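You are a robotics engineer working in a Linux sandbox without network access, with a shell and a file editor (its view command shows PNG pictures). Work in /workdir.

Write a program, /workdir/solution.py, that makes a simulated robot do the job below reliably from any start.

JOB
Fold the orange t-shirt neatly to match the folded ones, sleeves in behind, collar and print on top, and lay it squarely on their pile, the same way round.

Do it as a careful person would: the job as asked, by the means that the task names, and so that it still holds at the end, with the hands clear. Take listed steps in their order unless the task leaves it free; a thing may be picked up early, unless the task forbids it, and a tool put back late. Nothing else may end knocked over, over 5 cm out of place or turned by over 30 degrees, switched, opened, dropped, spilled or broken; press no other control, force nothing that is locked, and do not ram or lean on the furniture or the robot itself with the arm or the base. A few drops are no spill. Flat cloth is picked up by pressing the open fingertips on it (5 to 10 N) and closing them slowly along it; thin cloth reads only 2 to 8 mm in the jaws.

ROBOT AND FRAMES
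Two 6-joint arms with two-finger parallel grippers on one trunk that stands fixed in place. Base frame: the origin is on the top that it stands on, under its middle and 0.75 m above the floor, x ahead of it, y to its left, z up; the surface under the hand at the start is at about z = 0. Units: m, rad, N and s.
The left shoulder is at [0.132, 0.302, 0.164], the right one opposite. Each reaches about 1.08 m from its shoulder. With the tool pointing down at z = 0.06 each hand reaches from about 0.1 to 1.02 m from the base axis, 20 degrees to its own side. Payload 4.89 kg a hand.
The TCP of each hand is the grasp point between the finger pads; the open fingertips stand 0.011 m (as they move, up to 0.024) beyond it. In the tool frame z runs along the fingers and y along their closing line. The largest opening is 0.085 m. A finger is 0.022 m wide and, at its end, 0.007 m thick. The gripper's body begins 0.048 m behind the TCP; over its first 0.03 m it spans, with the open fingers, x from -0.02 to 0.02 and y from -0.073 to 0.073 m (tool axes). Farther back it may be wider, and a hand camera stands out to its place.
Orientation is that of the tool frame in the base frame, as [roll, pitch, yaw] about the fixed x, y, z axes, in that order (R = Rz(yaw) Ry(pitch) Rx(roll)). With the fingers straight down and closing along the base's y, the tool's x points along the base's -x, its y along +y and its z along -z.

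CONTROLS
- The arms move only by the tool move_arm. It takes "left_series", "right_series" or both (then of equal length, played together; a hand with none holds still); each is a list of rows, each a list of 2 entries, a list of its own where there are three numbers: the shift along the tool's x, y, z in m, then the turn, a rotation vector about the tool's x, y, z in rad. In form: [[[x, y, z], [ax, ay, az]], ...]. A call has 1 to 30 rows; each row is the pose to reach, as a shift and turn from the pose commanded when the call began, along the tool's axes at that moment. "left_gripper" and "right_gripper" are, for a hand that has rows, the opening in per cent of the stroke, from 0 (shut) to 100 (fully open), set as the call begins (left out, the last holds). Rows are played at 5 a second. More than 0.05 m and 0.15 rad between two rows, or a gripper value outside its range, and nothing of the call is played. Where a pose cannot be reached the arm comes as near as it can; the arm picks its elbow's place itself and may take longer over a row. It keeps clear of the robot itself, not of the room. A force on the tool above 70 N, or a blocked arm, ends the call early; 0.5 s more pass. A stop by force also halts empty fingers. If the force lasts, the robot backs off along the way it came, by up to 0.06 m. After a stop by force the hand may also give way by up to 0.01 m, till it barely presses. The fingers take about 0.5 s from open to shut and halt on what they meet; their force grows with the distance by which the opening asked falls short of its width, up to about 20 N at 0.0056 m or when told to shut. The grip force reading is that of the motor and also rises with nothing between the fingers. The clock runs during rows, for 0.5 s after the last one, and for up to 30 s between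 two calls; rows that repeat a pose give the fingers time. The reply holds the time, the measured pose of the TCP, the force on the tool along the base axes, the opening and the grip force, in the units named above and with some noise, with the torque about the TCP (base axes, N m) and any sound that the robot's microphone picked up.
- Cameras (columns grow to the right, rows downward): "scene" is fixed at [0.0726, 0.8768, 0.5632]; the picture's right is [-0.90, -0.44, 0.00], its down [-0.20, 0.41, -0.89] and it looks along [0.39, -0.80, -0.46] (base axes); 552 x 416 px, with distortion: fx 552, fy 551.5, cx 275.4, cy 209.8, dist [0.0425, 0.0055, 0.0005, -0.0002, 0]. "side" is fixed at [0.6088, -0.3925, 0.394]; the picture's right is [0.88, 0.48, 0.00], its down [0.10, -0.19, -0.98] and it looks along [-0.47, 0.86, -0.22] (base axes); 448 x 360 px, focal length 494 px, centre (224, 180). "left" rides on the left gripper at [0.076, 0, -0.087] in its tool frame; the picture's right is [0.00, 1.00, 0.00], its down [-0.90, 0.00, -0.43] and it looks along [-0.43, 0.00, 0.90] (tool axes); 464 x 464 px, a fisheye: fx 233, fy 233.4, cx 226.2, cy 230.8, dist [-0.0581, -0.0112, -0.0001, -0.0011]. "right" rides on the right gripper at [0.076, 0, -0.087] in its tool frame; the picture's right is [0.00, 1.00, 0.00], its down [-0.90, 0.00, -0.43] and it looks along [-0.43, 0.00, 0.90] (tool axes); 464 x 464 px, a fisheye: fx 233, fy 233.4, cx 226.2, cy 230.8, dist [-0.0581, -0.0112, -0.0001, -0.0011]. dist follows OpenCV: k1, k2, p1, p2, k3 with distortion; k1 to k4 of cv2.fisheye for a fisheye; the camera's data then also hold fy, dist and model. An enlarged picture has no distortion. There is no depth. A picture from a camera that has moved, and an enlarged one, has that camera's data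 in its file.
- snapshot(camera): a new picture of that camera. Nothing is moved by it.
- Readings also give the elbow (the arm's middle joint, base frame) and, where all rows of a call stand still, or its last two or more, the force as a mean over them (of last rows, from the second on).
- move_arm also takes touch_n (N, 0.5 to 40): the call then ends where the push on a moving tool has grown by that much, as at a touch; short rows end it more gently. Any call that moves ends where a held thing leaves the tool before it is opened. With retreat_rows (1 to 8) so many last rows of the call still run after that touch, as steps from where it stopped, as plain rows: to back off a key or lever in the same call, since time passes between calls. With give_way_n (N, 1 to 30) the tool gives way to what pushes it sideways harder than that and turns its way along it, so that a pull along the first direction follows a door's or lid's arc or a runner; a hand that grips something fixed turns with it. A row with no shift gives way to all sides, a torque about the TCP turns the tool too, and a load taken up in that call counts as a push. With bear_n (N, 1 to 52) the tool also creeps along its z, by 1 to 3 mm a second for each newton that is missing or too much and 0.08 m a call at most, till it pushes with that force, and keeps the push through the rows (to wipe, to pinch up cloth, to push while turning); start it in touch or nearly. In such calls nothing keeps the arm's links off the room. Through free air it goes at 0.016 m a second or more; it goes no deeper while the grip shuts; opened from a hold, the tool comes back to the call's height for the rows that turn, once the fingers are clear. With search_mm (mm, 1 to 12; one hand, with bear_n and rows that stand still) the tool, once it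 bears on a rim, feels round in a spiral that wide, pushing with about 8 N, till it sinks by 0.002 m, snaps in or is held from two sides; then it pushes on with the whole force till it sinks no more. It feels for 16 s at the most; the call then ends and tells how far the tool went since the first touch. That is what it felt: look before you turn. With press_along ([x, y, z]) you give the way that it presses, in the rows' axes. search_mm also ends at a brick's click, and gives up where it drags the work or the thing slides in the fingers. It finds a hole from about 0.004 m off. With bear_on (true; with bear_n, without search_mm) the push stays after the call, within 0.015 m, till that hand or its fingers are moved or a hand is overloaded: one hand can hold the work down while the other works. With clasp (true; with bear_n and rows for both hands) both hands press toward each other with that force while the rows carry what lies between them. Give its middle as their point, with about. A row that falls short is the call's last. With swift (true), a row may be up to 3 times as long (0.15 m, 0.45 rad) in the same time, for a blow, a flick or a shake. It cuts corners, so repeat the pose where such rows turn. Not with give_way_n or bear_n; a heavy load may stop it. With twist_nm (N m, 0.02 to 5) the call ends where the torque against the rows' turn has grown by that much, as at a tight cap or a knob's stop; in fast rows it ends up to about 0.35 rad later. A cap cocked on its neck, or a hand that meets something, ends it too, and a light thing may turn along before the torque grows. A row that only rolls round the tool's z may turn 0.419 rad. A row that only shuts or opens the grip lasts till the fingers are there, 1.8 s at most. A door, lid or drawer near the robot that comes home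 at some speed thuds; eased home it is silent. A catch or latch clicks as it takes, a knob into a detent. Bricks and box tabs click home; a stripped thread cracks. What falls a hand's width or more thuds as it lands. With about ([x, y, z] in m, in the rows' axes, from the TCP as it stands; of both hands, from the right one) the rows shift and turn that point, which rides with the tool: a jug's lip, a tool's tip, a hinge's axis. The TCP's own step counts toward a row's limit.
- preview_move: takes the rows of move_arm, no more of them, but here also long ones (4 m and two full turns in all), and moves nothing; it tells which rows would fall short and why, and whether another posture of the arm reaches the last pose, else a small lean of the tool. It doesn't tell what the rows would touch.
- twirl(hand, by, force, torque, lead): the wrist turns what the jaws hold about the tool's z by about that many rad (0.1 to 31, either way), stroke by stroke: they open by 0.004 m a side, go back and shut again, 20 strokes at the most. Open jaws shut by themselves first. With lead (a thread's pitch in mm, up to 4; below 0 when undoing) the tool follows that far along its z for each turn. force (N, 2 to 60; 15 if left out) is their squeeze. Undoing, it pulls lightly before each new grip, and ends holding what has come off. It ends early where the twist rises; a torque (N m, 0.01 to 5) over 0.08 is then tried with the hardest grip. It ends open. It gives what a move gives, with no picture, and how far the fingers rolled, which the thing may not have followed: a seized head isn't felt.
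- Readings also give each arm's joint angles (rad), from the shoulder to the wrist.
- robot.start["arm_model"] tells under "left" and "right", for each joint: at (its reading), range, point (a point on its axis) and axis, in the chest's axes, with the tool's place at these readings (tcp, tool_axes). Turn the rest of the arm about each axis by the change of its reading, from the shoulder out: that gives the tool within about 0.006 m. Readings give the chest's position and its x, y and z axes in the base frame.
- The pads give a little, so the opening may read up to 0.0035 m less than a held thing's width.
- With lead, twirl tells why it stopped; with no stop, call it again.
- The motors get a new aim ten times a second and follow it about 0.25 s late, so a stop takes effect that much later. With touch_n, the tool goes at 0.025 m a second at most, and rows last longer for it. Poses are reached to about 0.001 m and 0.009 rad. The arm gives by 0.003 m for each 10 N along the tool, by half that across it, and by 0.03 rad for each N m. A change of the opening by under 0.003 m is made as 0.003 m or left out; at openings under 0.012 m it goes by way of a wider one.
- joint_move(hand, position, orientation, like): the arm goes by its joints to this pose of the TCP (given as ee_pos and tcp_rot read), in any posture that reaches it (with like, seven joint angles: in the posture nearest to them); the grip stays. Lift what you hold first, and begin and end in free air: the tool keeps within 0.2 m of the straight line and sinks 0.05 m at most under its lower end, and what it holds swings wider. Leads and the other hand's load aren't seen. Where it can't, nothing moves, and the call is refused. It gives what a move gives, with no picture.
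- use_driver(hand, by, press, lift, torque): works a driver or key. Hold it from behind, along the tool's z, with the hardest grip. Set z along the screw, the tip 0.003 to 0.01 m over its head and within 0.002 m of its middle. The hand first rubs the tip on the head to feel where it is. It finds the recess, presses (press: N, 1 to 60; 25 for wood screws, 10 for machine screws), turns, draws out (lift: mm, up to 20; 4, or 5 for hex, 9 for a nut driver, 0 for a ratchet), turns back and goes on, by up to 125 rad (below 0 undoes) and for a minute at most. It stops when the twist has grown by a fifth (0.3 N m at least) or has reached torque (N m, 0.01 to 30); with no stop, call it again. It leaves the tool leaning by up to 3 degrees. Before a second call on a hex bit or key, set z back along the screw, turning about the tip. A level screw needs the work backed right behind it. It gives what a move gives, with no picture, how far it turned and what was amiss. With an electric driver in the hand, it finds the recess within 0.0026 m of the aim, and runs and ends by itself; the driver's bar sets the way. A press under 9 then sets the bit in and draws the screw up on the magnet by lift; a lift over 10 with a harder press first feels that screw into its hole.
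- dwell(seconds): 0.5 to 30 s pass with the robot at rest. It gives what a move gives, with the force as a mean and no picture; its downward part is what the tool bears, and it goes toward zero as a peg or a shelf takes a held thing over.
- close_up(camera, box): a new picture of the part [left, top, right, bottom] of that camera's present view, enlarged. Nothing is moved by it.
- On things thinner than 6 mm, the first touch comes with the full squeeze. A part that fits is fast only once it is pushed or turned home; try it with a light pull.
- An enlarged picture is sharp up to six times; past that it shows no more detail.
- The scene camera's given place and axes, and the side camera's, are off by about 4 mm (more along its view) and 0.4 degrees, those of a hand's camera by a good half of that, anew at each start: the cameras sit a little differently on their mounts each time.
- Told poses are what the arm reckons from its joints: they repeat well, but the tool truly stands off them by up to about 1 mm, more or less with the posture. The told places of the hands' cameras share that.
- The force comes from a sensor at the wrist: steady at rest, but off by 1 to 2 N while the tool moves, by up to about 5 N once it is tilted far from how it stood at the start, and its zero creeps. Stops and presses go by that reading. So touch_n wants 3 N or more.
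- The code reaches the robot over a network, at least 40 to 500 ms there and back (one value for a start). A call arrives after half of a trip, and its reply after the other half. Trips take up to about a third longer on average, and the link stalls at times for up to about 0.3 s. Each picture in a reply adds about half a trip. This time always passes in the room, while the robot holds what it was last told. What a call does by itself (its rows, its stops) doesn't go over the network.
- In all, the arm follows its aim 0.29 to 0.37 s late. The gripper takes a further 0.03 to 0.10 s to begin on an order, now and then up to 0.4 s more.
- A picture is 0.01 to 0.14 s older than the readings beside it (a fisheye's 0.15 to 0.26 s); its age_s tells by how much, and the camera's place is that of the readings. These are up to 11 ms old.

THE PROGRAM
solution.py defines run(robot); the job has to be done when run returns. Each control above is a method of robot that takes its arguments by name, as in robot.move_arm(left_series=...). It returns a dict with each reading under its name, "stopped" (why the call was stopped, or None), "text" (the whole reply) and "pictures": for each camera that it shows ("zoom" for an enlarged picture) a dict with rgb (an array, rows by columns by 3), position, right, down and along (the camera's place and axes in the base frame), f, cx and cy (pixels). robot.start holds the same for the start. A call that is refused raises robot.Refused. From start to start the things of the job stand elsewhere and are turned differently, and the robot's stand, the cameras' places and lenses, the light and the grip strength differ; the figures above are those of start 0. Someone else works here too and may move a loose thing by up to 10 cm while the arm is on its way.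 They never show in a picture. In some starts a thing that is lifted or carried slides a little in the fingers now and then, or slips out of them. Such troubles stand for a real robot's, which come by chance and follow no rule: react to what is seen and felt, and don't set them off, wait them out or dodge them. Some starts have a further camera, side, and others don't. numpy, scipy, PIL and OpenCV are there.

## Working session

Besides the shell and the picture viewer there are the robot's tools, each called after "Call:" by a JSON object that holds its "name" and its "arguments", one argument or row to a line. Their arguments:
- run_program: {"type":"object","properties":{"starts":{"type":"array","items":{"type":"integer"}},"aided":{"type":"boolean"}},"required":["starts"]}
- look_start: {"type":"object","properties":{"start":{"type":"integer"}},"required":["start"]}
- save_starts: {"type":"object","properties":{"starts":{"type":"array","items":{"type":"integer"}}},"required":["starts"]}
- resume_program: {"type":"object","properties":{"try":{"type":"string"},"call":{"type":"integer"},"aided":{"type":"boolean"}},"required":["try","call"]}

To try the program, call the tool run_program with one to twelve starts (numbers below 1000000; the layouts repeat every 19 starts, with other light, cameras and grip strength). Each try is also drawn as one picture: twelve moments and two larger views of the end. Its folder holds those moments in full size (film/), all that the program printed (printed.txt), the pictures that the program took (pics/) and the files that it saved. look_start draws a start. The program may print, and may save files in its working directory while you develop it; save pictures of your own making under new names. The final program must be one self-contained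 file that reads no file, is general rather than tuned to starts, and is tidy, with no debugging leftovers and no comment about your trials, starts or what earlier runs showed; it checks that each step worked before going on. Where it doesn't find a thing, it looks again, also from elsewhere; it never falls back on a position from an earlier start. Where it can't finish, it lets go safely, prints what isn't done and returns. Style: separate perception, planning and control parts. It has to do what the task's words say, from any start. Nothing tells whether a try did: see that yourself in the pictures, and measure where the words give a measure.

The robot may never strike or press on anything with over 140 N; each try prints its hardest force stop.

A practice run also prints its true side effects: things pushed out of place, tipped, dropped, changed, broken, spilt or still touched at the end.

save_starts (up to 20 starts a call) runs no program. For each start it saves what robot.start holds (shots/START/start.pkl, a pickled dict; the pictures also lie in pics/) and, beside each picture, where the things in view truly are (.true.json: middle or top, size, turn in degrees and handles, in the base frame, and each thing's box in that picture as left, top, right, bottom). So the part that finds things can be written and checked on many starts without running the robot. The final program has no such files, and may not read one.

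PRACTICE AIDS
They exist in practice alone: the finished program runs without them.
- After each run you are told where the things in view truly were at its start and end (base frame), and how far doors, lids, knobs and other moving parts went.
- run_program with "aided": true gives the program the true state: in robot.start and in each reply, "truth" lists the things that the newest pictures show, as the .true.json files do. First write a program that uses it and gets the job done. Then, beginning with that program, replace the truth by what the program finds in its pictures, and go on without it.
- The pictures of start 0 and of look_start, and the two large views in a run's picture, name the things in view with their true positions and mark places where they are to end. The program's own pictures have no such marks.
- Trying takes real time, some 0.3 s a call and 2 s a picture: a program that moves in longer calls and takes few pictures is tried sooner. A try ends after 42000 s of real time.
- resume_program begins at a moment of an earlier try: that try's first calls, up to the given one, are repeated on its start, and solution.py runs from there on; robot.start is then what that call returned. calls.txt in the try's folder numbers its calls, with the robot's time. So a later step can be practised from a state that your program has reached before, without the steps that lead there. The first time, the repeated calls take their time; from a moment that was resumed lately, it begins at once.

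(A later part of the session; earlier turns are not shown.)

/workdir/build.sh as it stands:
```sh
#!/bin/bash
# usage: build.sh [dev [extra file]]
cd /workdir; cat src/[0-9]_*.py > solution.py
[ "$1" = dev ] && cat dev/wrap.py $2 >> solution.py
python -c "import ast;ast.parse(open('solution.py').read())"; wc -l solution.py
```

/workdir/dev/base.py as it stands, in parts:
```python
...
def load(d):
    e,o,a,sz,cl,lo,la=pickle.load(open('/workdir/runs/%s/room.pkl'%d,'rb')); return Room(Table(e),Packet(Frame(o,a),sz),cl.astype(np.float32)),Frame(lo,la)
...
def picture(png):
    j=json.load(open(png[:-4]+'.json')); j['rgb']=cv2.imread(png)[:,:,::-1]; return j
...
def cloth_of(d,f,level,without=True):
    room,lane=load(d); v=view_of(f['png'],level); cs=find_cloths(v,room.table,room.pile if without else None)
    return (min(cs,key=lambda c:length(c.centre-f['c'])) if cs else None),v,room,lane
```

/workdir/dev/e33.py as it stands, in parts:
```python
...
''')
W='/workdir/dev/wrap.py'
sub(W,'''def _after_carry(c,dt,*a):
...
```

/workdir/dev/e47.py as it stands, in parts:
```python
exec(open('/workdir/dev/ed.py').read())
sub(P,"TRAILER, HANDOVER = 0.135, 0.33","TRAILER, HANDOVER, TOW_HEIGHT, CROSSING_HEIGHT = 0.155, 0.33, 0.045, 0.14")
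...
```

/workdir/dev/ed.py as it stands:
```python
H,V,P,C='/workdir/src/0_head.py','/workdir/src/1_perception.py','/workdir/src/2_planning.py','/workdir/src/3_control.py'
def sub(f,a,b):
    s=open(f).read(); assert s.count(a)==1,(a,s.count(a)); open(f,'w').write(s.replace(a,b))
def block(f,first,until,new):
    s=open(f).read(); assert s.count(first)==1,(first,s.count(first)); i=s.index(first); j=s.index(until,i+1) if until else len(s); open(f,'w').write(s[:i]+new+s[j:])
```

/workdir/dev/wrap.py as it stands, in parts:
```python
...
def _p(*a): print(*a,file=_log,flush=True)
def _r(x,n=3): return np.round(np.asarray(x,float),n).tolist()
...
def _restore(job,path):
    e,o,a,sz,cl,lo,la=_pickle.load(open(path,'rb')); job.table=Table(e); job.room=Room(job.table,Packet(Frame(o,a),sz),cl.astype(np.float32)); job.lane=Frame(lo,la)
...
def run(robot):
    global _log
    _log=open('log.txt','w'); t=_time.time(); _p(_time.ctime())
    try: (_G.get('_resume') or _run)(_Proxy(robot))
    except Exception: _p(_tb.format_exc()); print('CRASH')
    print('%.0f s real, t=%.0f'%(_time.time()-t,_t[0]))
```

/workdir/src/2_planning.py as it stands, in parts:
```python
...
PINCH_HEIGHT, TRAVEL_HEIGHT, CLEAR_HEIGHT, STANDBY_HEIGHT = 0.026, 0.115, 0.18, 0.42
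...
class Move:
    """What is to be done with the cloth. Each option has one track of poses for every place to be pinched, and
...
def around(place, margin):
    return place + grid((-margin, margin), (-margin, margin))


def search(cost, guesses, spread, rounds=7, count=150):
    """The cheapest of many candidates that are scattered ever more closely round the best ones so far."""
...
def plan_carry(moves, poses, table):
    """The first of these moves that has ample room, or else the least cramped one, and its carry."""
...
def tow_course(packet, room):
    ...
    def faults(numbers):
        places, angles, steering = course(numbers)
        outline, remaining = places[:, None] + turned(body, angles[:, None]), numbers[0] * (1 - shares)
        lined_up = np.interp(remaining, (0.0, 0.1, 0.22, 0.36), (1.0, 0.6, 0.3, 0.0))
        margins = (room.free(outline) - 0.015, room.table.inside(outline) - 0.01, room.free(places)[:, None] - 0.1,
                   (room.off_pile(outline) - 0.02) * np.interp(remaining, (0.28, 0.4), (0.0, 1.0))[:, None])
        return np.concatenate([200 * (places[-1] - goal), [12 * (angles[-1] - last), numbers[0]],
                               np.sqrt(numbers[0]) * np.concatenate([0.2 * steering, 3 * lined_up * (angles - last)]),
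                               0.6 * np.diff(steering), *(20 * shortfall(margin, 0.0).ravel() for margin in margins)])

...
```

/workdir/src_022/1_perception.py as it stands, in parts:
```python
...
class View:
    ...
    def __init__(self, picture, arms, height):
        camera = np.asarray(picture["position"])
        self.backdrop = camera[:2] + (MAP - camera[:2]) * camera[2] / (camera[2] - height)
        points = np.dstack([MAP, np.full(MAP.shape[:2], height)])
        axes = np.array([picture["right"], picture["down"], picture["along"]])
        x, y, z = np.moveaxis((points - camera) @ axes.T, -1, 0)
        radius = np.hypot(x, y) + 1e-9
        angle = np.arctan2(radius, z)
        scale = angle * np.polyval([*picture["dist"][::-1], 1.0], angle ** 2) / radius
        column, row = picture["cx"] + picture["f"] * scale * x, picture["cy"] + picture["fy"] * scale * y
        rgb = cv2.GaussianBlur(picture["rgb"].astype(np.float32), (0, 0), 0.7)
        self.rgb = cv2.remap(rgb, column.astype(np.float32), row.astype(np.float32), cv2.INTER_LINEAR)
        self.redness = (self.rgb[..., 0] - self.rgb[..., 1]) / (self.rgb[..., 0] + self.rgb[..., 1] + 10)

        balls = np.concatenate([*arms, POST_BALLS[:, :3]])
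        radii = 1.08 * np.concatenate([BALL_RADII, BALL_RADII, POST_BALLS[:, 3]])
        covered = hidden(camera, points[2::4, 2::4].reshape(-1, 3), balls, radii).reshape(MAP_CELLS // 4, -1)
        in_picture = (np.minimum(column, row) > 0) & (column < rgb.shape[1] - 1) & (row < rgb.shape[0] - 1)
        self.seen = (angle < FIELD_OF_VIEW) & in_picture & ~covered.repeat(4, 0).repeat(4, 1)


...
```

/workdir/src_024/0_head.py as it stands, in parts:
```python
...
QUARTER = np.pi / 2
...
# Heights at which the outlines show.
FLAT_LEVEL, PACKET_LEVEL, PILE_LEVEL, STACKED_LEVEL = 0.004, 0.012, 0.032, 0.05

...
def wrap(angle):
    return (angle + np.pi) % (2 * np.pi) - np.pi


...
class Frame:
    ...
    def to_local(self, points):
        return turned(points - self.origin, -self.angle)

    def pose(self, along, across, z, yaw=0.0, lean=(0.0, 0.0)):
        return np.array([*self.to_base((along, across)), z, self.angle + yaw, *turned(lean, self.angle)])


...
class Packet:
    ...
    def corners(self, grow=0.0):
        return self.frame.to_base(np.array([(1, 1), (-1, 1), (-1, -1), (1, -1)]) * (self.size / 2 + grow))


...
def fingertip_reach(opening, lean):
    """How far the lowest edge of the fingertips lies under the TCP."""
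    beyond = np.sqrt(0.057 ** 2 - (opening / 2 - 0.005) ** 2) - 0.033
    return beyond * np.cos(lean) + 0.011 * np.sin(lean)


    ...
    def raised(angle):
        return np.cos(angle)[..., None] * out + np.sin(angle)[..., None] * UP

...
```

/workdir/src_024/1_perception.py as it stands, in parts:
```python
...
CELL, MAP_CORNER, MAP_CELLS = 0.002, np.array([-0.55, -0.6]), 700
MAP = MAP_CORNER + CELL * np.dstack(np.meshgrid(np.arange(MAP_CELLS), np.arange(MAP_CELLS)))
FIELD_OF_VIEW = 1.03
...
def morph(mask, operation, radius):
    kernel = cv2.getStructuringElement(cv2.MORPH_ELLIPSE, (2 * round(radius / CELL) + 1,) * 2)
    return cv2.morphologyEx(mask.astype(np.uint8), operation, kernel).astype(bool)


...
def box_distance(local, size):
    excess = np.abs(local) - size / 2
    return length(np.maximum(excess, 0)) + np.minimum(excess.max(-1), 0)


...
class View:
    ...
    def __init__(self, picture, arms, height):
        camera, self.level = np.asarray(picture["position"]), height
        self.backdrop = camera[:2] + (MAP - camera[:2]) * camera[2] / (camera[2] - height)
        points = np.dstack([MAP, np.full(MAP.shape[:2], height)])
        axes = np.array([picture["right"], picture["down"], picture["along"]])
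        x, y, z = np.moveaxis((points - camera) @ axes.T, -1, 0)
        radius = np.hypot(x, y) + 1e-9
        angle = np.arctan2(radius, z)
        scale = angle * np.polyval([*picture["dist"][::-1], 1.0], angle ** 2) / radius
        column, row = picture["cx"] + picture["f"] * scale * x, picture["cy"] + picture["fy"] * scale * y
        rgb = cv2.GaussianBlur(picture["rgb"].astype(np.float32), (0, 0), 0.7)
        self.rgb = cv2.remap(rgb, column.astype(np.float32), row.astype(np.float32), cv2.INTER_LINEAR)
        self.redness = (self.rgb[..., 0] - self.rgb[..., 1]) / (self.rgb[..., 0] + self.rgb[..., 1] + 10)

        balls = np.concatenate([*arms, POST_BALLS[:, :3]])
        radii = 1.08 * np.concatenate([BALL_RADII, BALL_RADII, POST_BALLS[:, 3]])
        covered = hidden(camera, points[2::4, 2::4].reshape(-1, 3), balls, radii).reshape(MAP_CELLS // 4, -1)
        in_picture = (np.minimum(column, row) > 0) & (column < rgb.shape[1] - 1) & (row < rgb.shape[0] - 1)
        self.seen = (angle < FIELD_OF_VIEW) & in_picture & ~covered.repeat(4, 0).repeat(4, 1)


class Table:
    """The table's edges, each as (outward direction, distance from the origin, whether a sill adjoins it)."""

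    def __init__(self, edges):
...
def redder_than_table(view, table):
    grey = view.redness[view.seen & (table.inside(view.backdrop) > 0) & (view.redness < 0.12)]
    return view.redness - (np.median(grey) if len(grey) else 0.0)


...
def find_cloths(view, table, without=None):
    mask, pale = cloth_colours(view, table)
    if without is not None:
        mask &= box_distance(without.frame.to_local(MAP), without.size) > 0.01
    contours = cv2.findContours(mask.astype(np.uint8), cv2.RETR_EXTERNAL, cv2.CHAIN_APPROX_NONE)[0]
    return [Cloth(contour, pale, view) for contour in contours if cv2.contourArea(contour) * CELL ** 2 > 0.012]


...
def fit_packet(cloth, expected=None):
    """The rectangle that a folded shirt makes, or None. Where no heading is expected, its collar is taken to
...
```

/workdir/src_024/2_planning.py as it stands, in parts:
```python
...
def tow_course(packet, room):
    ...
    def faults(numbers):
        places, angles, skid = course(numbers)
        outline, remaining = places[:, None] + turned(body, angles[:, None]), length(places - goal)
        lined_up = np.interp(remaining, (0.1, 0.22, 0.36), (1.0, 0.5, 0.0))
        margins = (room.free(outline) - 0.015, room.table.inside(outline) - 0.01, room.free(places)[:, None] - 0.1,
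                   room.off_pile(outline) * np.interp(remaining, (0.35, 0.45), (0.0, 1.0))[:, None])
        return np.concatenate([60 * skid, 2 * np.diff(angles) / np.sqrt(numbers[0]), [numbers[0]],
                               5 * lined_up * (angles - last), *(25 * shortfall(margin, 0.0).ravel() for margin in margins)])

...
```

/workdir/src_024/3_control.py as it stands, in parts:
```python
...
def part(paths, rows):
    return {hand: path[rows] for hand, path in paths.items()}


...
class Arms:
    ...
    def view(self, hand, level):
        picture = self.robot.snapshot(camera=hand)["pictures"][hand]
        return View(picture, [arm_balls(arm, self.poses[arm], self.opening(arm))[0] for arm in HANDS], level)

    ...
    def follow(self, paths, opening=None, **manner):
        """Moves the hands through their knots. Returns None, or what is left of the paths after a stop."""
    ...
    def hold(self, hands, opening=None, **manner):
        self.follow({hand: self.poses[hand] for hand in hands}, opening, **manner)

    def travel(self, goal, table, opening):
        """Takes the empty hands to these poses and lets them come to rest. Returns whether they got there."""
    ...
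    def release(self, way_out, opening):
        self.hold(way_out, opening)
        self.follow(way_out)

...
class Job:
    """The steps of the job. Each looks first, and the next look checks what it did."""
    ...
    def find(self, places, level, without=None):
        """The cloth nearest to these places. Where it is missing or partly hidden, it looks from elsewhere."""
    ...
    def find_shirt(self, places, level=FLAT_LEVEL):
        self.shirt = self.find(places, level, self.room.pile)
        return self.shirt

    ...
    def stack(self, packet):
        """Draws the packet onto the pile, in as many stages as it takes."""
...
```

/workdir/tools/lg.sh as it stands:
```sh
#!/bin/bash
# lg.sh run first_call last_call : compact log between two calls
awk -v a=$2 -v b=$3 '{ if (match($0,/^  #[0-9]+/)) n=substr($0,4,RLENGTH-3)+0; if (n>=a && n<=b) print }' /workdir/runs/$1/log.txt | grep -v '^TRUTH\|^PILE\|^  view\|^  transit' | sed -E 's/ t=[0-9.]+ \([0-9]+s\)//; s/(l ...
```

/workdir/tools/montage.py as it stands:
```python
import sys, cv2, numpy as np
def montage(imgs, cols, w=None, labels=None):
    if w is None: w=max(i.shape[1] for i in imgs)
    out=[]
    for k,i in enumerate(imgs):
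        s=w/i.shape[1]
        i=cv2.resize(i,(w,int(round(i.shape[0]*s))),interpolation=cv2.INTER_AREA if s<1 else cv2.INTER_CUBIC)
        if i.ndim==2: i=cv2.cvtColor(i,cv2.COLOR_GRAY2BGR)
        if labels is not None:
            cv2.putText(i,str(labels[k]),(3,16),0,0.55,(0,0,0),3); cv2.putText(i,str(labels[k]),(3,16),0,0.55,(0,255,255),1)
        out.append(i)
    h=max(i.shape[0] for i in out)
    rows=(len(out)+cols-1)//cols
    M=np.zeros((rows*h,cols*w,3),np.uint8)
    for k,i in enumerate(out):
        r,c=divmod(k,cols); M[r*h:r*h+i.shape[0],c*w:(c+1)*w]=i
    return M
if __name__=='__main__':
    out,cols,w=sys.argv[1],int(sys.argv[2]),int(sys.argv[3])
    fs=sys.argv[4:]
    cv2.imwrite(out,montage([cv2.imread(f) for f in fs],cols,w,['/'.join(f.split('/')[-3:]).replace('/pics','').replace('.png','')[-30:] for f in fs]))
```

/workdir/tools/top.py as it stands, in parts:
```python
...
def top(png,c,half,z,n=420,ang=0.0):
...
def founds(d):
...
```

View /workdir/viz/a.png

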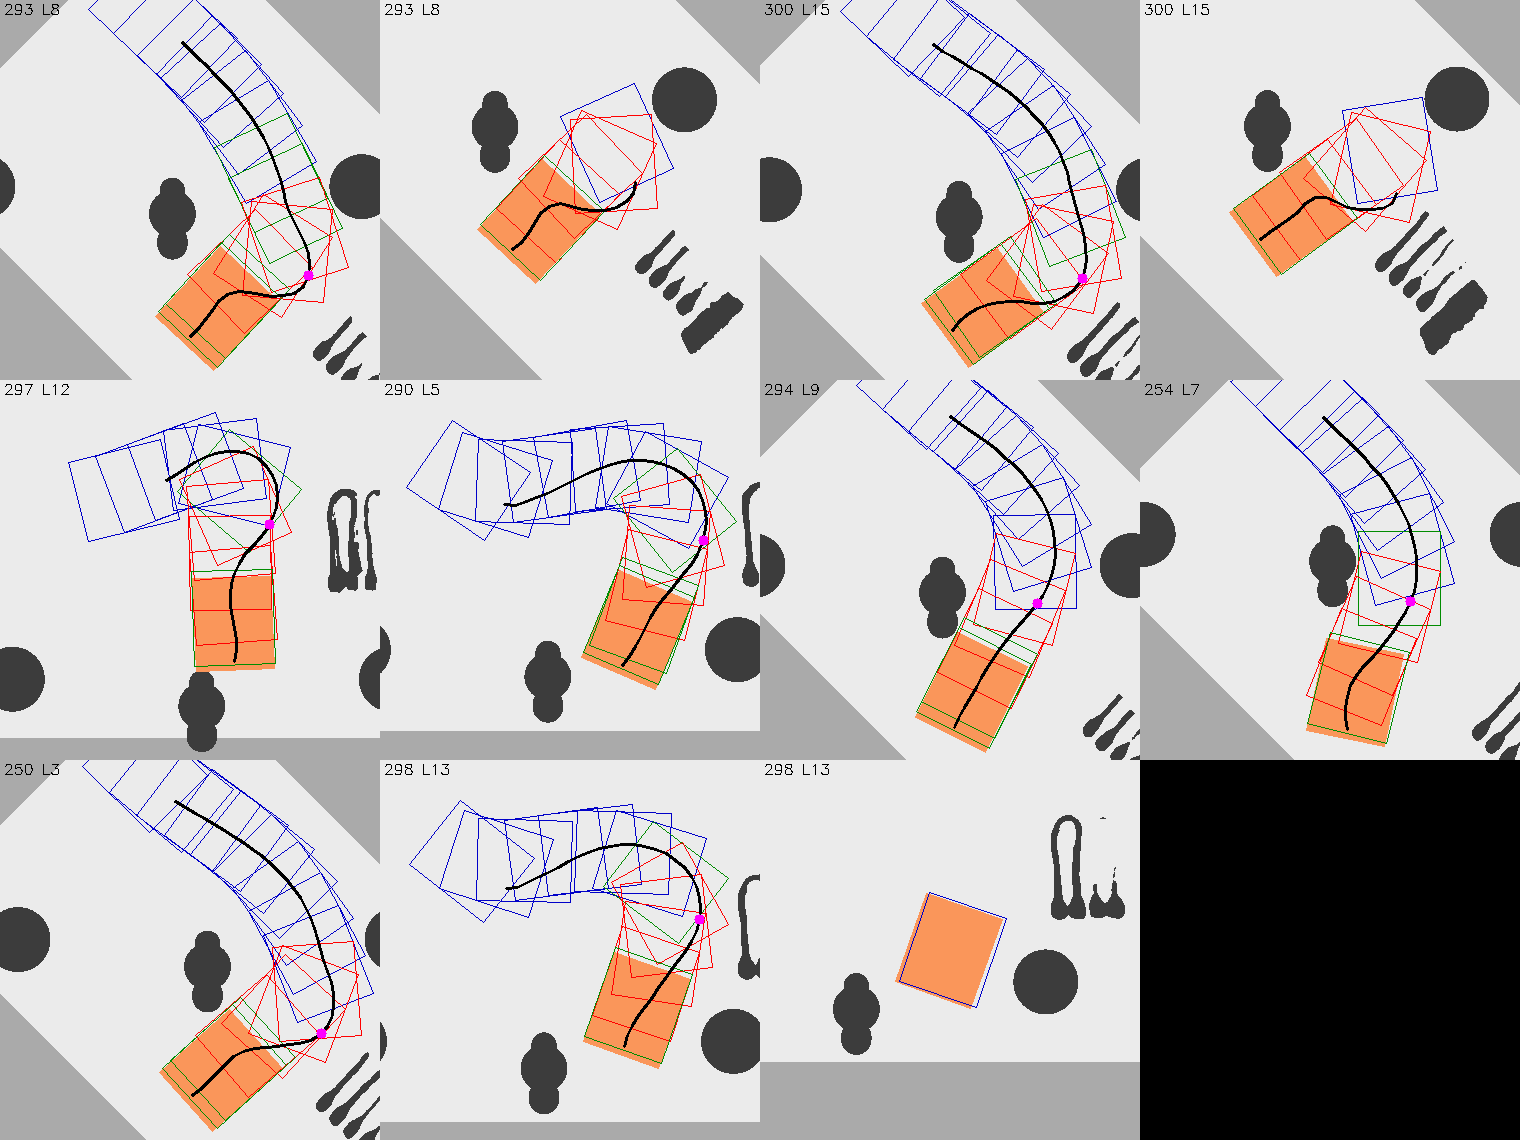

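```bash
cd /workdir; export OMP_NUM_THREADS=1 OPENBLAS_NUM_THREADS=1; cat > dev/e48.py <<'E'
exec(open('/workdir/dev/ed.py').read())
sub(P,"3 * lined_up * (angles - last)","5 * lined_up * (angles - last)")
sub(V,"""        camera, self.level = np.asarray(picture["position"]), height
        self.backdrop = camera[:2] + (MAP - camera[:2]) * camera[2] / (camera[2] - height)
""","""        camera = np.asarray(picture["position"])
        self.camera, self.level = camera, height
""")
sub(V,"""        self.seen = (angle < FIELD_OF_VIEW) & in_picture & ~covered.repeat(4, 0).repeat(4, 1)
""","""        self.seen = (angle < FIELD_OF_VIEW) & in_picture & ~covered.repeat(4, 0).repeat(4, 1)

    def places(self, height):
        \"\"\"Where the things on the map lie if they are at this height.\"\"\"
        return self.camera[:2] + (MAP - self.camera[:2]) * (self.camera[2] - height) / (self.camera[2] - self.level)
""")
s=open(V).read(); s=s.replace("view.backdrop","view.places(0.0)"); open(V,'w').write(s)
sub(V,"""        mask &= box_distance(without.frame.to_local(MAP), without.size) > 0.01
""","""        for height in np.linspace(0.0, PILE_TOP, 3):
            mask &= box_distance(without.frame.to_local(view.places(height)), without.size) > 0.008
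        mask = morph(mask, cv2.MORPH_OPEN, 0.006)
""")
sub(H,"FLAT_LEVEL, PACKET_LEVEL, PILE_LEVEL, STACKED_LEVEL = 0.004, 0.012, 0.032, 0.05","FLAT_LEVEL, PACKET_LEVEL, PILE_LEVEL, PILE_TOP = 0.004, 0.012, 0.032, 0.042")
sub(C,"STACKED_LEVEL","PILE_TOP")
E
python dev/e48.py; cat > dev/t49.py <<'E'
exec(open('/workdir/dev/base.py').read())
d='024_start299'; F=_top.founds('/workdir/runs/'+d); print([(f['v'],f['call']) for f in F]); ims=[]
for f in F[-1:]:
    c,v,room,lane=cloth_of(d,f,PACKET_LEVEL); p=fit_packet(c,room.pile.frame.angle+0.5); print(p,c.span)
    im=v.rgb[:,:,::-1].astype(np.uint8).copy()
    for q in c.outline: im[tuple(np.round((q-MAP_CORNER)/CELL).astype(int))[::-1]]=(0,255,0)
    x,y=np.round((c.centre-MAP_CORNER)/CELL).astype(int); ims.append(cv2.resize(im[max(y-150,0):y+150,max(x-150,0):x+150],(600,600)))
cv2.imwrite('/workdir/viz/a.png',ims[0])
E
python dev/t49.py; bash tools/lg.sh 020_start85 62 100 150
```

```text
[(1, 7), (2, 9), (3, 19), (4, 31), (5, 42), (6, 51), (7, 61), (8, 70), (9, 72), (10, 85)]
Packet(frame=Frame(origin=array([-0.077, -0.173]), angle=np.float64(-0.6439012079399848)), size=array([0.193, 0.185])) 0.2597387390136719
 #62 n=10 g=58.8 l [0.426,0.059,0.351] o=0.0499 F=[0.2,0.3,-0.5] r [0.27,-0.159,0.419] o=0.0505 F=[0.2,-0.4,0.0] 
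FOUND v07 #63 c=[0.375,-0.007] area=0.075 span=0.456 unseen=0.00 white=0
FIT (1,-1) [0.528,0.138] -136.7 misfit 0.009
STEP plan_half_fold after #63 t=153
CARRY cost 0.2 gap 0.031 cpu 0.6 r [0.278,-0.201] yaw 133 lean [0.0,0.0] l [0.179,-0.088] yaw -47 lean [0.0,0.0]
 #64 n=14 g=47.1 l [0.179,-0.088,0.114] o=0.0400 F=[-0.2,0.1,0.4] r [0.278,-0.202,0.115] o=0.0403 F=[0.7,-0.3,0.4] 
 #66 n=3 g=47.1 l [0.179,-0.088,0.025] o=0.0403 F=[-1.4,1.7,9.2] r [0.279,-0.201,0.025] o=0.0409 F=[-0.2,0.4,7.1] 
 #67 n=1 g=0.0 l [0.18,-0.088,0.027] o=0.0000 F=[2.3,2.0,8.9] r [0.28,-0.201,0.028] o=0.0023 F=[1.7,0.2,8.3] 
 #68 n=1 g=47.1 l [0.179,-0.087,0.045] o=0.0400 F=[-0.2,0.0,-0.5] 
 #69 n=2 g=47.1 l [0.179,-0.088,0.025] o=0.0403 F=[-0.5,1.2,8.7] 
 #70 n=1 g=0.0 l [0.18,-0.088,0.027] o=0.0043 F=[2.5,1.7,8.4] 
 #71 n=18 l [0.461,0.179,0.043] o=0.0023 F=[0.7,1.1,1.5] r [0.569,0.073,0.044] o=0.0020 F=[-0.2,0.0,2.1] 
 #72 n=1 g=25.9 l [0.461,0.179,0.043] o=0.0223 F=[0.6,1.6,1.4] r [0.569,0.073,0.044] o=0.0220 F=[-0.1,-0.4,1.9] 
 #73 n=3 l [0.476,0.192,0.144] o=0.0223 F=[0.3,0.7,0.3] r [0.584,0.086,0.144] o=0.0220 F=[0.3,-0.1,0.2] 
 #74 n=15 g=58.8 l [0.501,0.015,0.288] o=0.0505 F=[-0.4,0.3,0.1] r [0.233,0.018,0.419] o=0.0499 F=[1.2,0.0,0.3] 
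FOUND v08 #75 c=[0.452,0.065] area=0.038 span=0.262 unseen=0.00 white=1333
PACKET ([0.452,0.066],42.0,[0.205,0.185])
 #76 n=16 g=58.8 l [0.5,0.015,0.418] o=0.0505 F=[0.6,-0.5,0.3] r [-0.252,-0.02,0.369] o=0.0499 F=[1.3,-0.5,-0.2] 
FOUND v09 #77 c=[-0.217,-0.06] area=0.037 span=0.255 unseen=0.00 white=1834
PACKET ([-0.218,-0.06],-25.5,[0.209,0.176])
STEP plan_tow variant B
CARRY cost 2.5 gap 0.024 cpu 0.2 r [0.379,0.001] yaw 132 lean [0.0,0.0]
 #78 n=21 g=47.1 l [0.635,0.07,0.418] o=0.0403 F=[-0.5,-0.2,0.2] r [0.38,-0.0,0.115] o=0.0400 F=[0.7,-0.6,1.0] 
 #80 n=3 g=47.1 r [0.38,0.001,0.026] o=0.0403 F=[0.8,0.1,9.0] 
 #81 n=1 g=0.0 r [0.38,0.0,0.028] o=0.0041 F=[0.9,0.2,7.5] 
 #82 n=30 r [-0.002,-0.196,0.039] o=0.0035 F=[1.3,0.2,0.6] 
 #83 n=3 r [-0.038,-0.17,0.039] o=0.0035 F=[1.7,0.0,-0.3] 
AT tow
 #85 n=10 r [-0.294,-0.024,0.078] o=0.0035 F=[2.2,-0.7,-0.7] 
 #86 n=1 g=25.9 r [-0.294,-0.024,0.077] o=0.0215 F=[1.8,-0.2,-0.5] 
 #87 n=3 r [-0.312,-0.017,0.178] o=0.0215 F=[1.0,0.1,-0.8] 
 #88 n=17 g=58.8 l [0.635,0.071,0.418] o=0.0505 F=[0.1,-0.6,0.3] r [-0.156,-0.079,0.282] o=0.0505 F=[0.4,0.4,0.0] 
FOUND v10 #89 c=[-0.246,-0.052] area=0.044 span=0.299 unseen=0.00 white=2149
PACKET ([-0.246,-0.053],-20.0,[0.262,0.167])
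 #90 n=1 l [0.635,0.071,0.418] o=0.0505 F=[-0.2,-0.7,0.5] r [-0.156,-0.079,0.282] o=0.0505 F=[0.7,0.1,-0.5] 
```

View /workdir/viz/a.png

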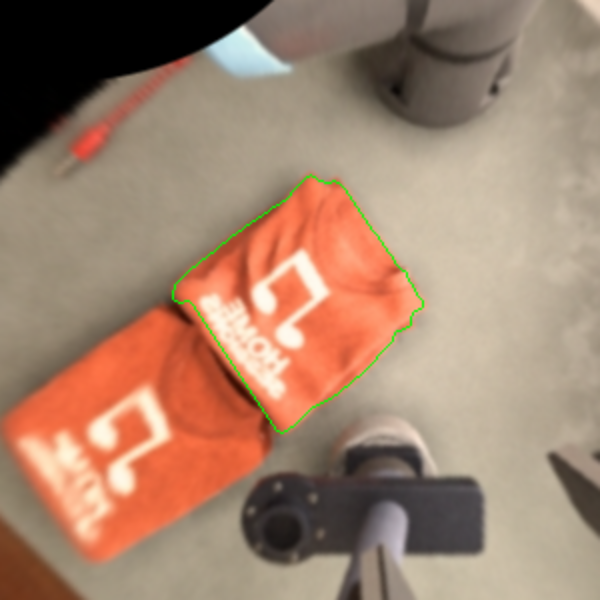

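```bash
cd /workdir; export OMP_NUM_THREADS=1 OPENBLAS_NUM_THREADS=1; sed -n 72,78p runs/020_start85/calls.txt | cut -c1-150; cat > dev/x50.py <<'E'
def _lookpile(job,tag):
    pile=job.room.pile; c=job.find(pile.corners(0.04),PILE_TOP); L=pile.frame.to_local(c.outline); h=pile.size/2
    f=lambda m,v: _r((v[m]).max())
    _p('OVER',tag,'L head/tail',f((L[:,0]<-0.02),L[:,1]-h[1]),f((L[:,0]>0.02),L[:,1]-h[1]),'R',f((L[:,0]<-0.02),-L[:,1]-h[1]),f((L[:,0]>0.02),-L[:,1]-h[1]),'fold',_r(-L[:,0].min()-h[0]),'collar',_r(L[:,0].max()-h[0]))
def _push(job,side,along,deep,opening,yaw):
    F=job.room.pile.frame; a=job.arms; z=PILE_TOP+0.004+fingertip_reach(opening,0)
    tr=np.array([F.pose(along,side*y,z,yaw) for y in (0.145,0.12,0.1,deep,deep+0.015)])
    m=Move([[tr]],opening,opening); m.name='push'; m,c=plan_carry([m],a.poses,job.table)
    a.travel(part(c.paths,0)|c.standby,job.table,opening)
    for h,p in c.paths.items():
        a.follow({h:p[1:2]}); a.follow({h:np.concatenate([np.linspace(u,v,3)[1:] for u,v in zip(p[1:-3],p[2:-2])])}); a.follow({h:p[-2:]})
def _pull(job,side,along,at,by):
    F=job.room.pile.frame; a=job.arms; z=PILE_TOP+PINCH_HEIGHT
    tr=np.array([F.pose(along,side*y,z+dz,QUARTER) for y,dz in ((at,0),(at+by/3,0.012),(at+2*by/3,0.014),(at+by,0.012))])
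    m=Move([[tr]],0.035,0.03); m.name='pull'; m,c=plan_carry([m],a.poses,job.table)
    a.travel(part(c.paths,0)|c.standby,job.table,0.035)
    for h,p in c.paths.items():
        q=p[1].copy(); q[2]=PILE_TOP+fingertip_reach(0.035,0)+0.012; a.follow({h:[q]}); a.hold([h],bear_n=6.0)
        a.follow(raised({h:a.poses[h]},0.002),0.0); a.follow({h:p[2:-2]}); a.release({h:p[-2:]},0.035)
def _resume(robot):
    job=Job(robot); _restore(job,'/workdir/runs/020_start85/room.pkl')
    packet=fit_packet(job.find_shirt(around(np.array([0.452,0.065]),0.15),PACKET_LEVEL),np.radians(42))
    job.stack(packet); _lookpile(job,'tow')
    _push(job,-1,0.045,0.075,0.06,QUARTER); _lookpile(job,'push open from right')
    _pull(job,-1,0.045,0.055,0.022); _lookpile(job,'pull right')
    _push(job,-1,0.045,0.07,0.0,0.0); _lookpile(job,'push closed from right')
E
./build.sh dev dev/x50.py; sed -n 1,60p dev/mock.py
```

```text
72 172.2 s move_arm
73 173.7 s move_arm
74 177.8 s move_arm
75 178.1 s snapshot
76 182.7 s move_arm
77 182.9 s snapshot
78 188.8 s move_arm
1507 solution.py
import sys,os,pickle,numpy as np,cv2,time
from scipy.spatial.transform import Rotation as Rot
i=int(sys.argv[1]); SLIP=[int(x) for x in sys.argv[2:]]
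os.makedirs('/tmp/mock_start%d'%i,exist_ok=True); os.chdir('/tmp/mock_start%d'%i)
S={}; exec(open('/workdir/solution.py').read(),S)
start=pickle.load(open('/workdir/shots/%d/start.pkl'%i,'rb')); edges,po,pa,ps,cl,hc=pickle.load(open('/workdir/dev/rooms.pkl','rb'))[i]
MAP,Frame=S['MAP'],S['Frame']; T=S['Table'](edges)
class Mock:
    class Refused(Exception): pass
    def __init__(s):
        s.start=start; s.t=0; s.stage=0; s.o={h:0.085 for h in('left','right')}; s.shut=0; s.nc=0
        s.p={h:np.array(start[h+'_ee_pos']) for h in s.o}; s.R={h:Rot.from_euler('xyz',start[h+'_tcp_rot']).as_matrix() for h in s.o}; s.yaw={h:0. for h in s.o}
    def reply(s,stopped=None):
        r={'t':s.t,'text':'','stopped':stopped}
        for h in s.o:
            r|={h+'_ee_pos':s.p[h].tolist(),h+'_tcp_rot':Rot.from_matrix(s.R[h]).as_euler('xyz').tolist(),h+'_opening':s.o[h],h+'_force':[0,0,0],h+'_joint angles':[0]*6+[S['SIDE'][h]*s.yaw[h]]}
        return r
    def move_arm(s,**k):
        stop=None; hs=[h for h in s.o if h+'_series' in k]; n=len(k[hs[0]+'_series']); assert 1<=n<=30
        if s.shut and n>6:
            s.nc+=1
            if s.nc in SLIP: n=n//2; stop='the held thing left the tool'
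        if 'touch_n' in k: n=max(1,n-1); stop='the force on the tool changed by as much as was asked'
        for h in hs:
            rows=np.array(k[h+'_series']); a=np.concatenate([np.zeros((1,2,3)),rows]); assert np.isfinite(a).all()
            assert np.linalg.norm(np.diff(a[:,0],axis=0),axis=1).max()<=(0.15 if k.get('swift') else 0.05); Rs=Rot.from_rotvec(a[:,1]); assert (Rs[:-1].inv()*Rs[1:]).magnitude().max()<=0.15
            for j in range(1,n+1):
                y=np.arctan2(*-(s.R[h]@Rs[j].as_matrix())[1::-1,0]); s.yaw[h]+=S['wrap'](y-s.yaw[h])
            s.p[h]=s.p[h]+s.R[h]@rows[n-1,0]; s.R[h]=s.R[h]@Rs[n].as_matrix()
            if h+'_gripper' in k:
                g=k[h+'_gripper']; assert 0<=g<=100; s.o[h]=max(0.003,g*0.00085)
                if g==0: s.shut=1
                elif s.shut==1: s.shut=0; s.stage+=1; s.rel=(s.p[h].copy(),s.yaw[h])
                elif s.shut==2: s.shut=0
        if stop and 'left the' in stop: s.o[hs[0]]=0; s.shut=2 if s.stage==5 else 1
        s.t+=0.2*n+0.7; return s.reply(stop)
    def texture(s):
        im=np.zeros((700,700,3),np.uint8)+np.uint8([90,48,25]); im[T.inside(MAP,0.13)>0]=(200,195,195); im[T.inside(MAP)>0]=(128,132,125)
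        def poly(F,P,c=(200,85,55)): cv2.fillPoly(im,[np.round((F.to_base(np.array(P,float))-S['MAP_CORNER'])/0.002).astype(np.int32)],c)
        def box(F,a,b,w,c=(200,85,55)): poly(F,[(a,w),(b,w),(b,-w),(a,-w)],c)
        def packet(F): box(F,-0.11,0.11,0.09); box(F,-0.08,0.02,0.03,(240,240,240))
        packet(Frame(po,pa)); L=S['_job'][0].lane; k=s.stage
        up=[(0,0.155),(0.255,0.16),(0.27,0.17),(0.3,0.21),(0.36,0.2),(0.403,0.125),(0.435,0.055)]; fo=[(0,0.088),(0.418,0.088),(0.435,0.055)]
        def mir(P): return [(a,-b) for a,b in P[::-1]]
        if k==0: F=Frame(hc,1.7); poly(F,0.082*S['unit'](np.arange(20)*np.pi/10)); box(F,0,0.125,0.03)
        if k==1: poly(L,[(0.12,0.11),(0.3,0.08),(0.42,0),(0.3,-0.08),(0.12,-0.11)])
        if k==2: poly(L,[(0.08,0.155),(0.33,0.16),(0.37,0.19),(0.37,-0.19),(0.33,-0.16),(0.08,-0.155)])
        if k==3: poly(L,up+mir(up))
        if k==4: poly(L,fo+mir(up))
        if k==5: poly(L,fo+mir(fo))
        if k==6: packet(Frame(L.to_base((0.105,0)),L.angle+np.pi))
        if k>=7 and s.rel[0][2]<0.07:
            a=s.rel[1]+np.pi/2; a+=np.pi*(np.cos(a-pa)<0); packet(Frame(s.rel[0][:2]+0.1*S['unit'](a),a))
        return im
    def snapshot(s,camera):
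        h=camera if camera in s.o else 'left'; c0=start['pictures'][h]; R0=Rot.from_euler('xyz',start[h+'_tcp_rot']).as_matrix(); M=s.R[h]@R0.T; c=dict(c0)
        c['position']=s.p[h]+M@(np.array(c0['position'])-start[h+'_ee_pos'])
        for k in('right','down','along'): c[k]=M@c0[k]
        u,v=np.meshgrid(np.arange(464),np.arange(464)); x,y=(u-c['cx'])/c['f'],(v-c['cy'])/c['fy']; r=np.hypot(x,y)+1e-9
        A=np.linspace(0,1.25,200); a=np.interp(r,A*np.polyval([*c['dist'][::-1],1],A**2),A)
```

Call:
{"name": "resume_program", "arguments": {
  "try": "020_start85",
  "call": 74,
  "aided": true
}}

```text
start 85: the program ran to its end; ended at 258 s after 35 calls; force stops 0; side effects: none; picture: runs/025_start85/film.png
truly, at the start (base frame, m): orange t-shirt middle [0.306, 0.127, 0.034], its own corners (two of the hem, then the upper outer ends) [[0.349, 0.06, 0.001], [0.304, 0.116, 0.001], [0.363, 0.22, 0.001], [0.279, 0.051, 0.001]], the middle of its top edge [0.276, 0.204, 0.009], 18% lying open
truly, at the end (base frame, m): orange t-shirt middle [-0.225, -0.062, 0.057], its own corners (two of the hem, then the upper outer ends) [[-0.143, -0.059, 0.052], [-0.164, -0.109, 0.064], [-0.251, -0.099, 0.051], [-0.171, -0.025, 0.058]], the middle of its top edge [-0.132, -0.11, 0.056], 25% lying open; folded orange t-shirt middle [-0.215, -0.064, 0.031], turned -116.0 degrees; folded orange t-shirt middle [-0.206, -0.065, 0.01], turned -118.0 degrees; red plug middle [-0.304, -0.32, 0.007], turned 45.0 degrees; red plug middle [-0.333, -0.35, 0.007], turned 45.0 degrees; red patch lead middle [-0.227, -0.427, 0.003]
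truly, parts that move: window sash turns from 0 (shut) to 80 (open) degrees: 0 at the start, 0 to 0 on the way, 0 at the end; window handle turns from 0 (shut) to 90 (open) degrees: 0 at the start, 0 to 0 on the way, 0 at the end; synthesizer tune knob turns from 0 (shut) to 270 (open) degrees: 135 at the start, 135 to 135 on the way, 135 at the end; synthesizer speed knob turns from 0 (shut) to 270 (open) degrees: 135 at the start, 135 to 135 on the way, 135 at the end
482 s real, t=257
```

```bash
cd /workdir; grep -v '^  view' runs/025_start85/log.txt | sed -E 's/ t=[0-9.]+ \([0-9]+s\)//; s/, /,/g' | cut -c1-230; cat > tools/big.py <<'E'
# big.py px cols run:v,v ... : top-down crops in the pile's frame with its rectangle -> viz/a.png
exec(open('/workdir/dev/base.py').read())
w,cols=int(sys.argv[1]),int(sys.argv[2]); ims=[]
for a in sys.argv[3:]:
    d,sel=a.split(':'); room,_=load(d); F=_top.founds('/workdir/runs/'+d); P=room.pile
    want=[v for p in sel.split(',') for v in range(int(p.split('-')[0]),int(p.split('-')[-1])+1)] if sel else [F[-1]['v']]
    for f in F:
        if f['v'] in want:
            im=_top.top(f['png'],P.frame.origin,0.16,0.045,w,P.frame.angle); h=P.size/2*w/0.32
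            cv2.rectangle(im,(int(w/2-h[1]),int(w/2-h[0])),(int(w/2+h[1]),int(w/2+h[0])),(255,255,0),1)
            cv2.putText(im,'%s v%d'%(d[:3]+' '+d[9:],f['v']),(3,14),0,0.5,(0,255,255),1); ims.append(im)
cv2.imwrite('/workdir/viz/a.png',montage(ims,cols,w))
E
python tools/big.py 400 3 025_start85:2-6
```

```text
Mon Dec 28 21:20:47 2026
  #1 n=3 left_gripper=58.8 l [0.513,0.01,0.318] o=0.0505 F=[-0.3,0.1,0.2] r [0.233,0.018,0.42] o=0.0499 F=[1.0,-0.3,0.2] 
FOUND v01 #2 c=[0.452,0.065] area=0.038 span=0.261 unseen=0.00 white=1352
TRUTH c [0.451,0.064,0.017] own [[0.469,0.143,0.01],[0.524,0.099,0.019],[0.481,0.017,0.009],[0.434,0.131,0.021]] neck [0.526,0.129,0.002] open 0.26 top 0.055
PACKET ([0.451,0.066],41.8,[0.205,0.184])
  transit cpu 0.9
  #3 n=21 left_gripper=58.8 l [0.513,0.01,0.42] o=0.0505 F=[0.3,-0.3,-0.4] r [-0.271,-0.1,0.321] o=0.0499 F=[1.1,-0.3,0.3] 
FOUND v02 #4 c=[-0.22,-0.06] area=0.037 span=0.256 unseen=0.00 white=1755
TRUTH c [0.451,0.064,0.017] own [[0.469,0.143,0.01],[0.524,0.099,0.019],[0.481,0.017,0.009],[0.434,0.131,0.021]] neck [0.526,0.129,0.002] open 0.26 top 0.055
PILE {'centre': [-0.215,-0.064,0.031]}
PILE {'centre': [-0.206,-0.065,0.01]}
PACKET ([-0.221,-0.059],-25.4,[0.209,0.176])
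STEP plan_tow after #4 t=186
CARRY cost 3.3 gap 0.020 cpu 0.3 r [0.381,0.004] yaw 132 lean [0.0,0.0]
  transit cpu 0.9
  #5 n=20 left_gripper=58.8 l [0.647,0.066,0.42] o=0.0505 F=[0.1,-0.2,0.1] r [0.38,0.003,0.115] o=0.0499 F=[0.2,-0.2,0.9] 
  #7 n=3 right_gripper=58.8 r [0.381,0.004,0.025] o=0.0508 F=[1.0,0.6,7.1] 
  #8 n=1 right_gripper=0.0 r [0.382,0.005,0.028] o=0.0043 F=[2.5,0.3,9.8] 
  #9 n=30 r [-0.036,-0.186,0.051] o=0.0041 F=[1.1,-0.5,-0.3] 
  #10 n=14 r [-0.3,-0.027,0.085] o=0.0041 F=[1.5,-0.7,-0.3] 
  #11 n=1 right_gripper=58.8 r [-0.3,-0.027,0.085] o=0.0499 F=[1.2,-0.8,-0.1] 
  #12 n=3 r [-0.318,-0.018,0.185] o=0.0499 F=[1.9,-0.8,-0.7] 
  transit cpu 0.9
  #13 n=20 left_gripper=58.8 l [0.647,0.065,0.42] o=0.0505 F=[0.5,0.2,0.4] r [-0.157,-0.094,0.3] o=0.0499 F=[0.9,-0.6,-0.1] 
FOUND v03 #14 c=[-0.224,-0.07] area=0.041 span=0.269 unseen=0.00 white=1442
TRUTH c [-0.228,-0.066,0.056] own [[-0.143,-0.061,0.051],[-0.168,-0.121,0.058],[-0.258,-0.105,0.05],[-0.171,-0.028,0.058]] neck [-0.135,-0.122,0.052] open 0.26 top 0.086
PILE {'centre': [-0.215,-0.064,0.031]}
PILE {'centre': [-0.206,-0.065,0.01]}
OVER tow L head/tail -0.001 -0.002 R 0.017 0.02 fold 0.009 collar 0.019
STEP push after #14 t=217
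CARRY cost 0.0 gap 0.094 cpu 0.1 r [-0.243,-0.21] yaw 65 lean [0.0,0.0]
  #15 n=13 left_gripper=70.6 l [0.647,0.066,0.42] o=0.0603 F=[0.3,-0.2,-0.2] r [-0.244,-0.209,0.154] o=0.0600 F=[0.6,-0.2,0.3] 
  #16 n=2 r [-0.243,-0.21,0.065] o=0.0600 F=[0.5,-0.1,0.3] 
  #17 n=8 r [-0.219,-0.16,0.064] o=0.0600 F=[1.3,0.3,-0.4] 
  #18 n=3 r [-0.228,-0.178,0.165] o=0.0600 F=[0.2,-0.7,0.0] 
  #19 n=13 left_gripper=58.8 l [0.647,0.066,0.42] o=0.0505 F=[0.5,-0.2,0.0] r [-0.156,-0.095,0.3] o=0.0499 F=[0.6,-0.3,0.1] 
FOUND v04 #20 c=[-0.224,-0.065] area=0.039 span=0.264 unseen=0.00 white=1347
TRUTH c [-0.226,-0.063,0.057] own [[-0.143,-0.061,0.051],[-0.165,-0.113,0.063],[-0.254,-0.101,0.051],[-0.171,-0.027,0.058]] neck [-0.133,-0.115,0.059] open 0.25 top 0.087
PILE {'centre': [-0.215,-0.064,0.031]}
PILE {'centre': [-0.206,-0.065,0.01]}
OVER push open from right L head/tail -0.001 -0.002 R 0.011 0.005 fold 0.006 collar 0.017
STEP pull after #20 t=230
CARRY cost 0.0 gap 0.083 cpu 0.0 r [-0.204,-0.128] yaw 65 lean [0.0,0.0]
  #21 n=13 left_gripper=41.2 l [0.647,0.066,0.42] o=0.0351 F=[0.5,-0.2,0.0] r [-0.205,-0.128,0.158] o=0.0351 F=[1.0,0.6,1.1] 
  #22 n=2 r [-0.205,-0.128,0.077] o=0.0351 F=[0.3,-0.3,2.0] 
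  #23 n=1 bear_n=6.0 r [-0.205,-0.128,0.076] o=0.0351 F=[0.3,-0.4,2.4] 
  #24 n=1 right_gripper=0.0 r [-0.205,-0.128,0.078] o=0.0000 F=[1.0,-0.2,0.5] 
  #25 n=3 r [-0.213,-0.149,0.079] o=0.0000 F=[0.3,0.1,0.5] 
  #26 n=1 right_gripper=41.2 r [-0.213,-0.149,0.079] o=0.0348 F=[0.3,-0.3,0.7] 
  #27 n=3 r [-0.222,-0.166,0.179] o=0.0348 F=[0.9,-0.5,0.0] 
  #28 n=13 left_gripper=58.8 l [0.647,0.066,0.42] o=0.0505 F=[0.1,-0.3,-0.2] r [-0.155,-0.096,0.299] o=0.0499 F=[0.3,-1.0,0.1] 
FOUND v05 #29 c=[-0.223,-0.068] area=0.040 span=0.264 unseen=0.00 white=1451
TRUTH c [-0.226,-0.064,0.056] own [[-0.143,-0.061,0.051],[-0.167,-0.116,0.061],[-0.254,-0.101,0.051],[-0.171,-0.027,0.058]] neck [-0.134,-0.115,0.053] open 0.26 top 0.087
PILE {'centre': [-0.215,-0.064,0.031]}
PILE {'centre': [-0.206,-0.065,0.01]}
OVER pull right L head/tail -0.001 -0.002 R 0.015 0.016 fold 0.006 collar 0.016
STEP push after #29 t=246
CARRY cost 0.0 gap 0.067 cpu 0.1 r [-0.243,-0.21] yaw -25 lean [0.0,0.0]
  #30 n=7 left_gripper=0.0 l [0.647,0.066,0.42] o=0.0000 F=[0.3,-0.2,0.2] r [-0.242,-0.21,0.159] o=0.0000 F=[1.1,-0.1,0.3] 
  #31 n=2 r [-0.243,-0.21,0.07] o=0.0000 F=[0.7,-0.6,0.3] 
  #32 n=8 r [-0.217,-0.156,0.07] o=0.0000 F=[1.2,0.3,0.0] 
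  #33 n=3 r [-0.225,-0.174,0.17] o=0.0000 F=[0.5,0.7,-0.5] 
  #34 n=6 left_gripper=58.8 l [0.647,0.066,0.42] o=0.0496 F=[0.1,0.2,0.1] r [-0.164,-0.1,0.303] o=0.0505 F=[1.1,-1.0,-1.0] 
FOUND v06 #35 c=[-0.224,-0.064] area=0.038 span=0.263 unseen=0.00 white=1443
TRUTH c [-0.225,-0.062,0.057] own [[-0.143,-0.059,0.052],[-0.164,-0.109,0.064],[-0.251,-0.099,0.051],[-0.171,-0.025,0.058]] neck [-0.132,-0.11,0.056] open 0.25 top 0.088
PILE {'centre': [-0.215,-0.064,0.031]}
PILE {'centre': [-0.206,-0.065,0.01]}
OVER push closed from right L head/tail -0.001 -0.002 R 0.012 0.007 fold 0.005 collar 0.014Traceback (most recent call last):
  File "/workdir/tools/big.py", line 12, in <module>
    cv2.imwrite('/workdir/viz/a.png',montage(ims,cols,w))
                                     ~~~~~~~^^^^^^^^^^^^
  File "/workdir/tools/montage.py", line 12, in montage
    h=max(i.shape[0] for i in out)
ValueError: max() iterable argument is empty
```

View /workdir/viz/a.png

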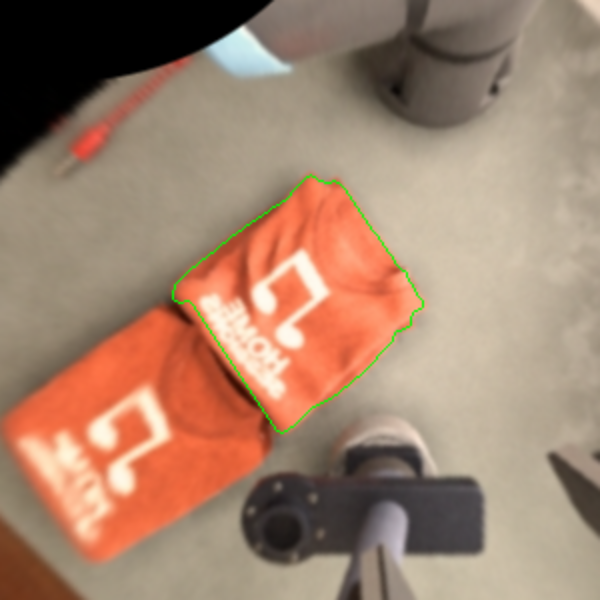

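```bash
cd /workdir; cat tools/top.py; ls runs/025_start85/pics
```

```text
# top.py px first last dirs... : high resolution top-down crops of the pictures behind the FOUND lines -> viz/a.png
import sys,re,json,glob,cv2,numpy as np
sys.path.insert(0,'/workdir/tools')
from montage import montage
def top(png,c,half,z,n=420,ang=0.0):
    j=json.load(open(png[:-4]+'.json'))
    im=cv2.imread(png); u=np.linspace(half,-half,n); A,B=np.meshgrid(u,u,indexing='ij')
    X=c[0]+A*np.cos(ang)-B*np.sin(ang); Y=c[1]+A*np.sin(ang)+B*np.cos(ang)
    P=np.dstack([X,Y,np.full_like(X,z)])-np.array(j['position'])
    x,y,zz=P@np.array(j['right']),P@np.array(j['down']),P@np.array(j['along'])
    r=np.hypot(x,y)+1e-9; a=np.arctan2(r,zz); s=a*np.polyval([*j.get('dist',[0,0,0,0])[::-1],1.0],a**2)/r
    if j.get('model')!='fisheye': s=1/zz
    return cv2.remap(im,(j['cx']+j['f']*s*x).astype(np.float32),(j['cy']+j.get('fy',j['f'])*s*y).astype(np.float32),cv2.INTER_CUBIC)
def founds(d):
    L=list(open(d+'/log.txt')); res=[]
    pics=sorted(p for p in glob.glob(d+'/pics/*.png') if not p.split('/')[-1].startswith('000'))
    snaps=[int(l.split()[0]) for l in open(d+'/calls.txt') if 'snapshot' in l or 'close_up' in l]
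    off=0
    m=re.search(r'RESUMED (\d+)',''.join(L))
    if m: off=int(m[1])
    snaps=snaps[len(snaps)-len(pics):]
    for i,l in enumerate(L):
        m=re.match(r'FOUND v(\d+) #(\d+) c=\[(.*?), (.*?)\] area=(\S+) span=(\S+)',l)
        if m and int(m[2])+off in snaps:
            ang=0.0; z=0.005
            for x in L[i+1:i+6]:
                if x.startswith('FOUND'): break
                f=re.match(r'FIT .*\] (\S+) misfit (\S+)',x)
                if f and float(f[2])<0.04: ang=np.radians(float(f[1]))
                f=re.match(r'PACKET \(\[.*?\], (\S+),',x)
                if f: ang=np.radians(float(f[1]))
                f=re.match(r'TRUTH c \[.*?, .*?, (.*?)\]',x)
                if f: z=float(f[1])
            res.append(dict(v=int(m[1]),png=pics[snaps.index(int(m[2])+off)],c=(float(m[3]),float(m[4])),span=float(m[6]),ang=ang,z=z,call=int(m[2])+off))
    return res
if __name__=='__main__':
    w,a,b=map(int,sys.argv[1:4]); rows=[]
    for d in sys.argv[4:]:
        F=founds(d); F=F[a:b] if b else F[a:]; row=[]
        for f in F:
            im=top(f['png'],f['c'],max(0.16,f['span']/2+0.02),f['z'],w,f['ang'])
            cv2.putText(im,'%s v%d #%d'%(d.split('start')[-1],f['v'],f['call']),(3,14),0,0.5,(0,255,255),1); row.append(im)
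        rows.append(row)
    n=max(map(len,rows)); ims=[]
    for r in rows: ims+=r+[np.zeros((w,w,3),np.uint8)]*(n-len(r))
    cv2.imwrite('/workdir/viz/a.png',montage(ims,n,w))
097_left.json
097_left.png
100_right.json
100_right.png
102_right.json
102_right.png
112_right.json
112_right.png
119_right.json
119_right.png
129_right.json
129_right.png
136_right.json
136_right.png
```

```bash
cd /workdir; echo "RESUMED 74" >> runs/025_start85/log.txt; python - <<'E'
s=open('/workdir/dev/wrap.py').read()
s=s.replace("    print('%.0f s real","    _p('CALLS',_n[0]); print('%.0f s real"); open('/workdir/dev/wrap.py','w').write(s)
s=open('/workdir/tools/top.py').read()
s=s.replace("    snaps=snaps[len","    m=re.search(r'CALLS (\\d+)',''.join(L))\n    if m: off=max(int(l.split()[0]) for l in open(d+'/calls.txt') if l[:1].isdigit())-int(m[1])\n    snaps=snaps[len"); open('/workdir/tools/top.py','w').write(s)
E
tail -n 3 runs/025_start85/calls.txt; python tools/big.py 400 3 025_start85:2-6
```

```text
107 254.5 s move_arm
108 257.1 s move_arm
109 257.3 s snapshot
```

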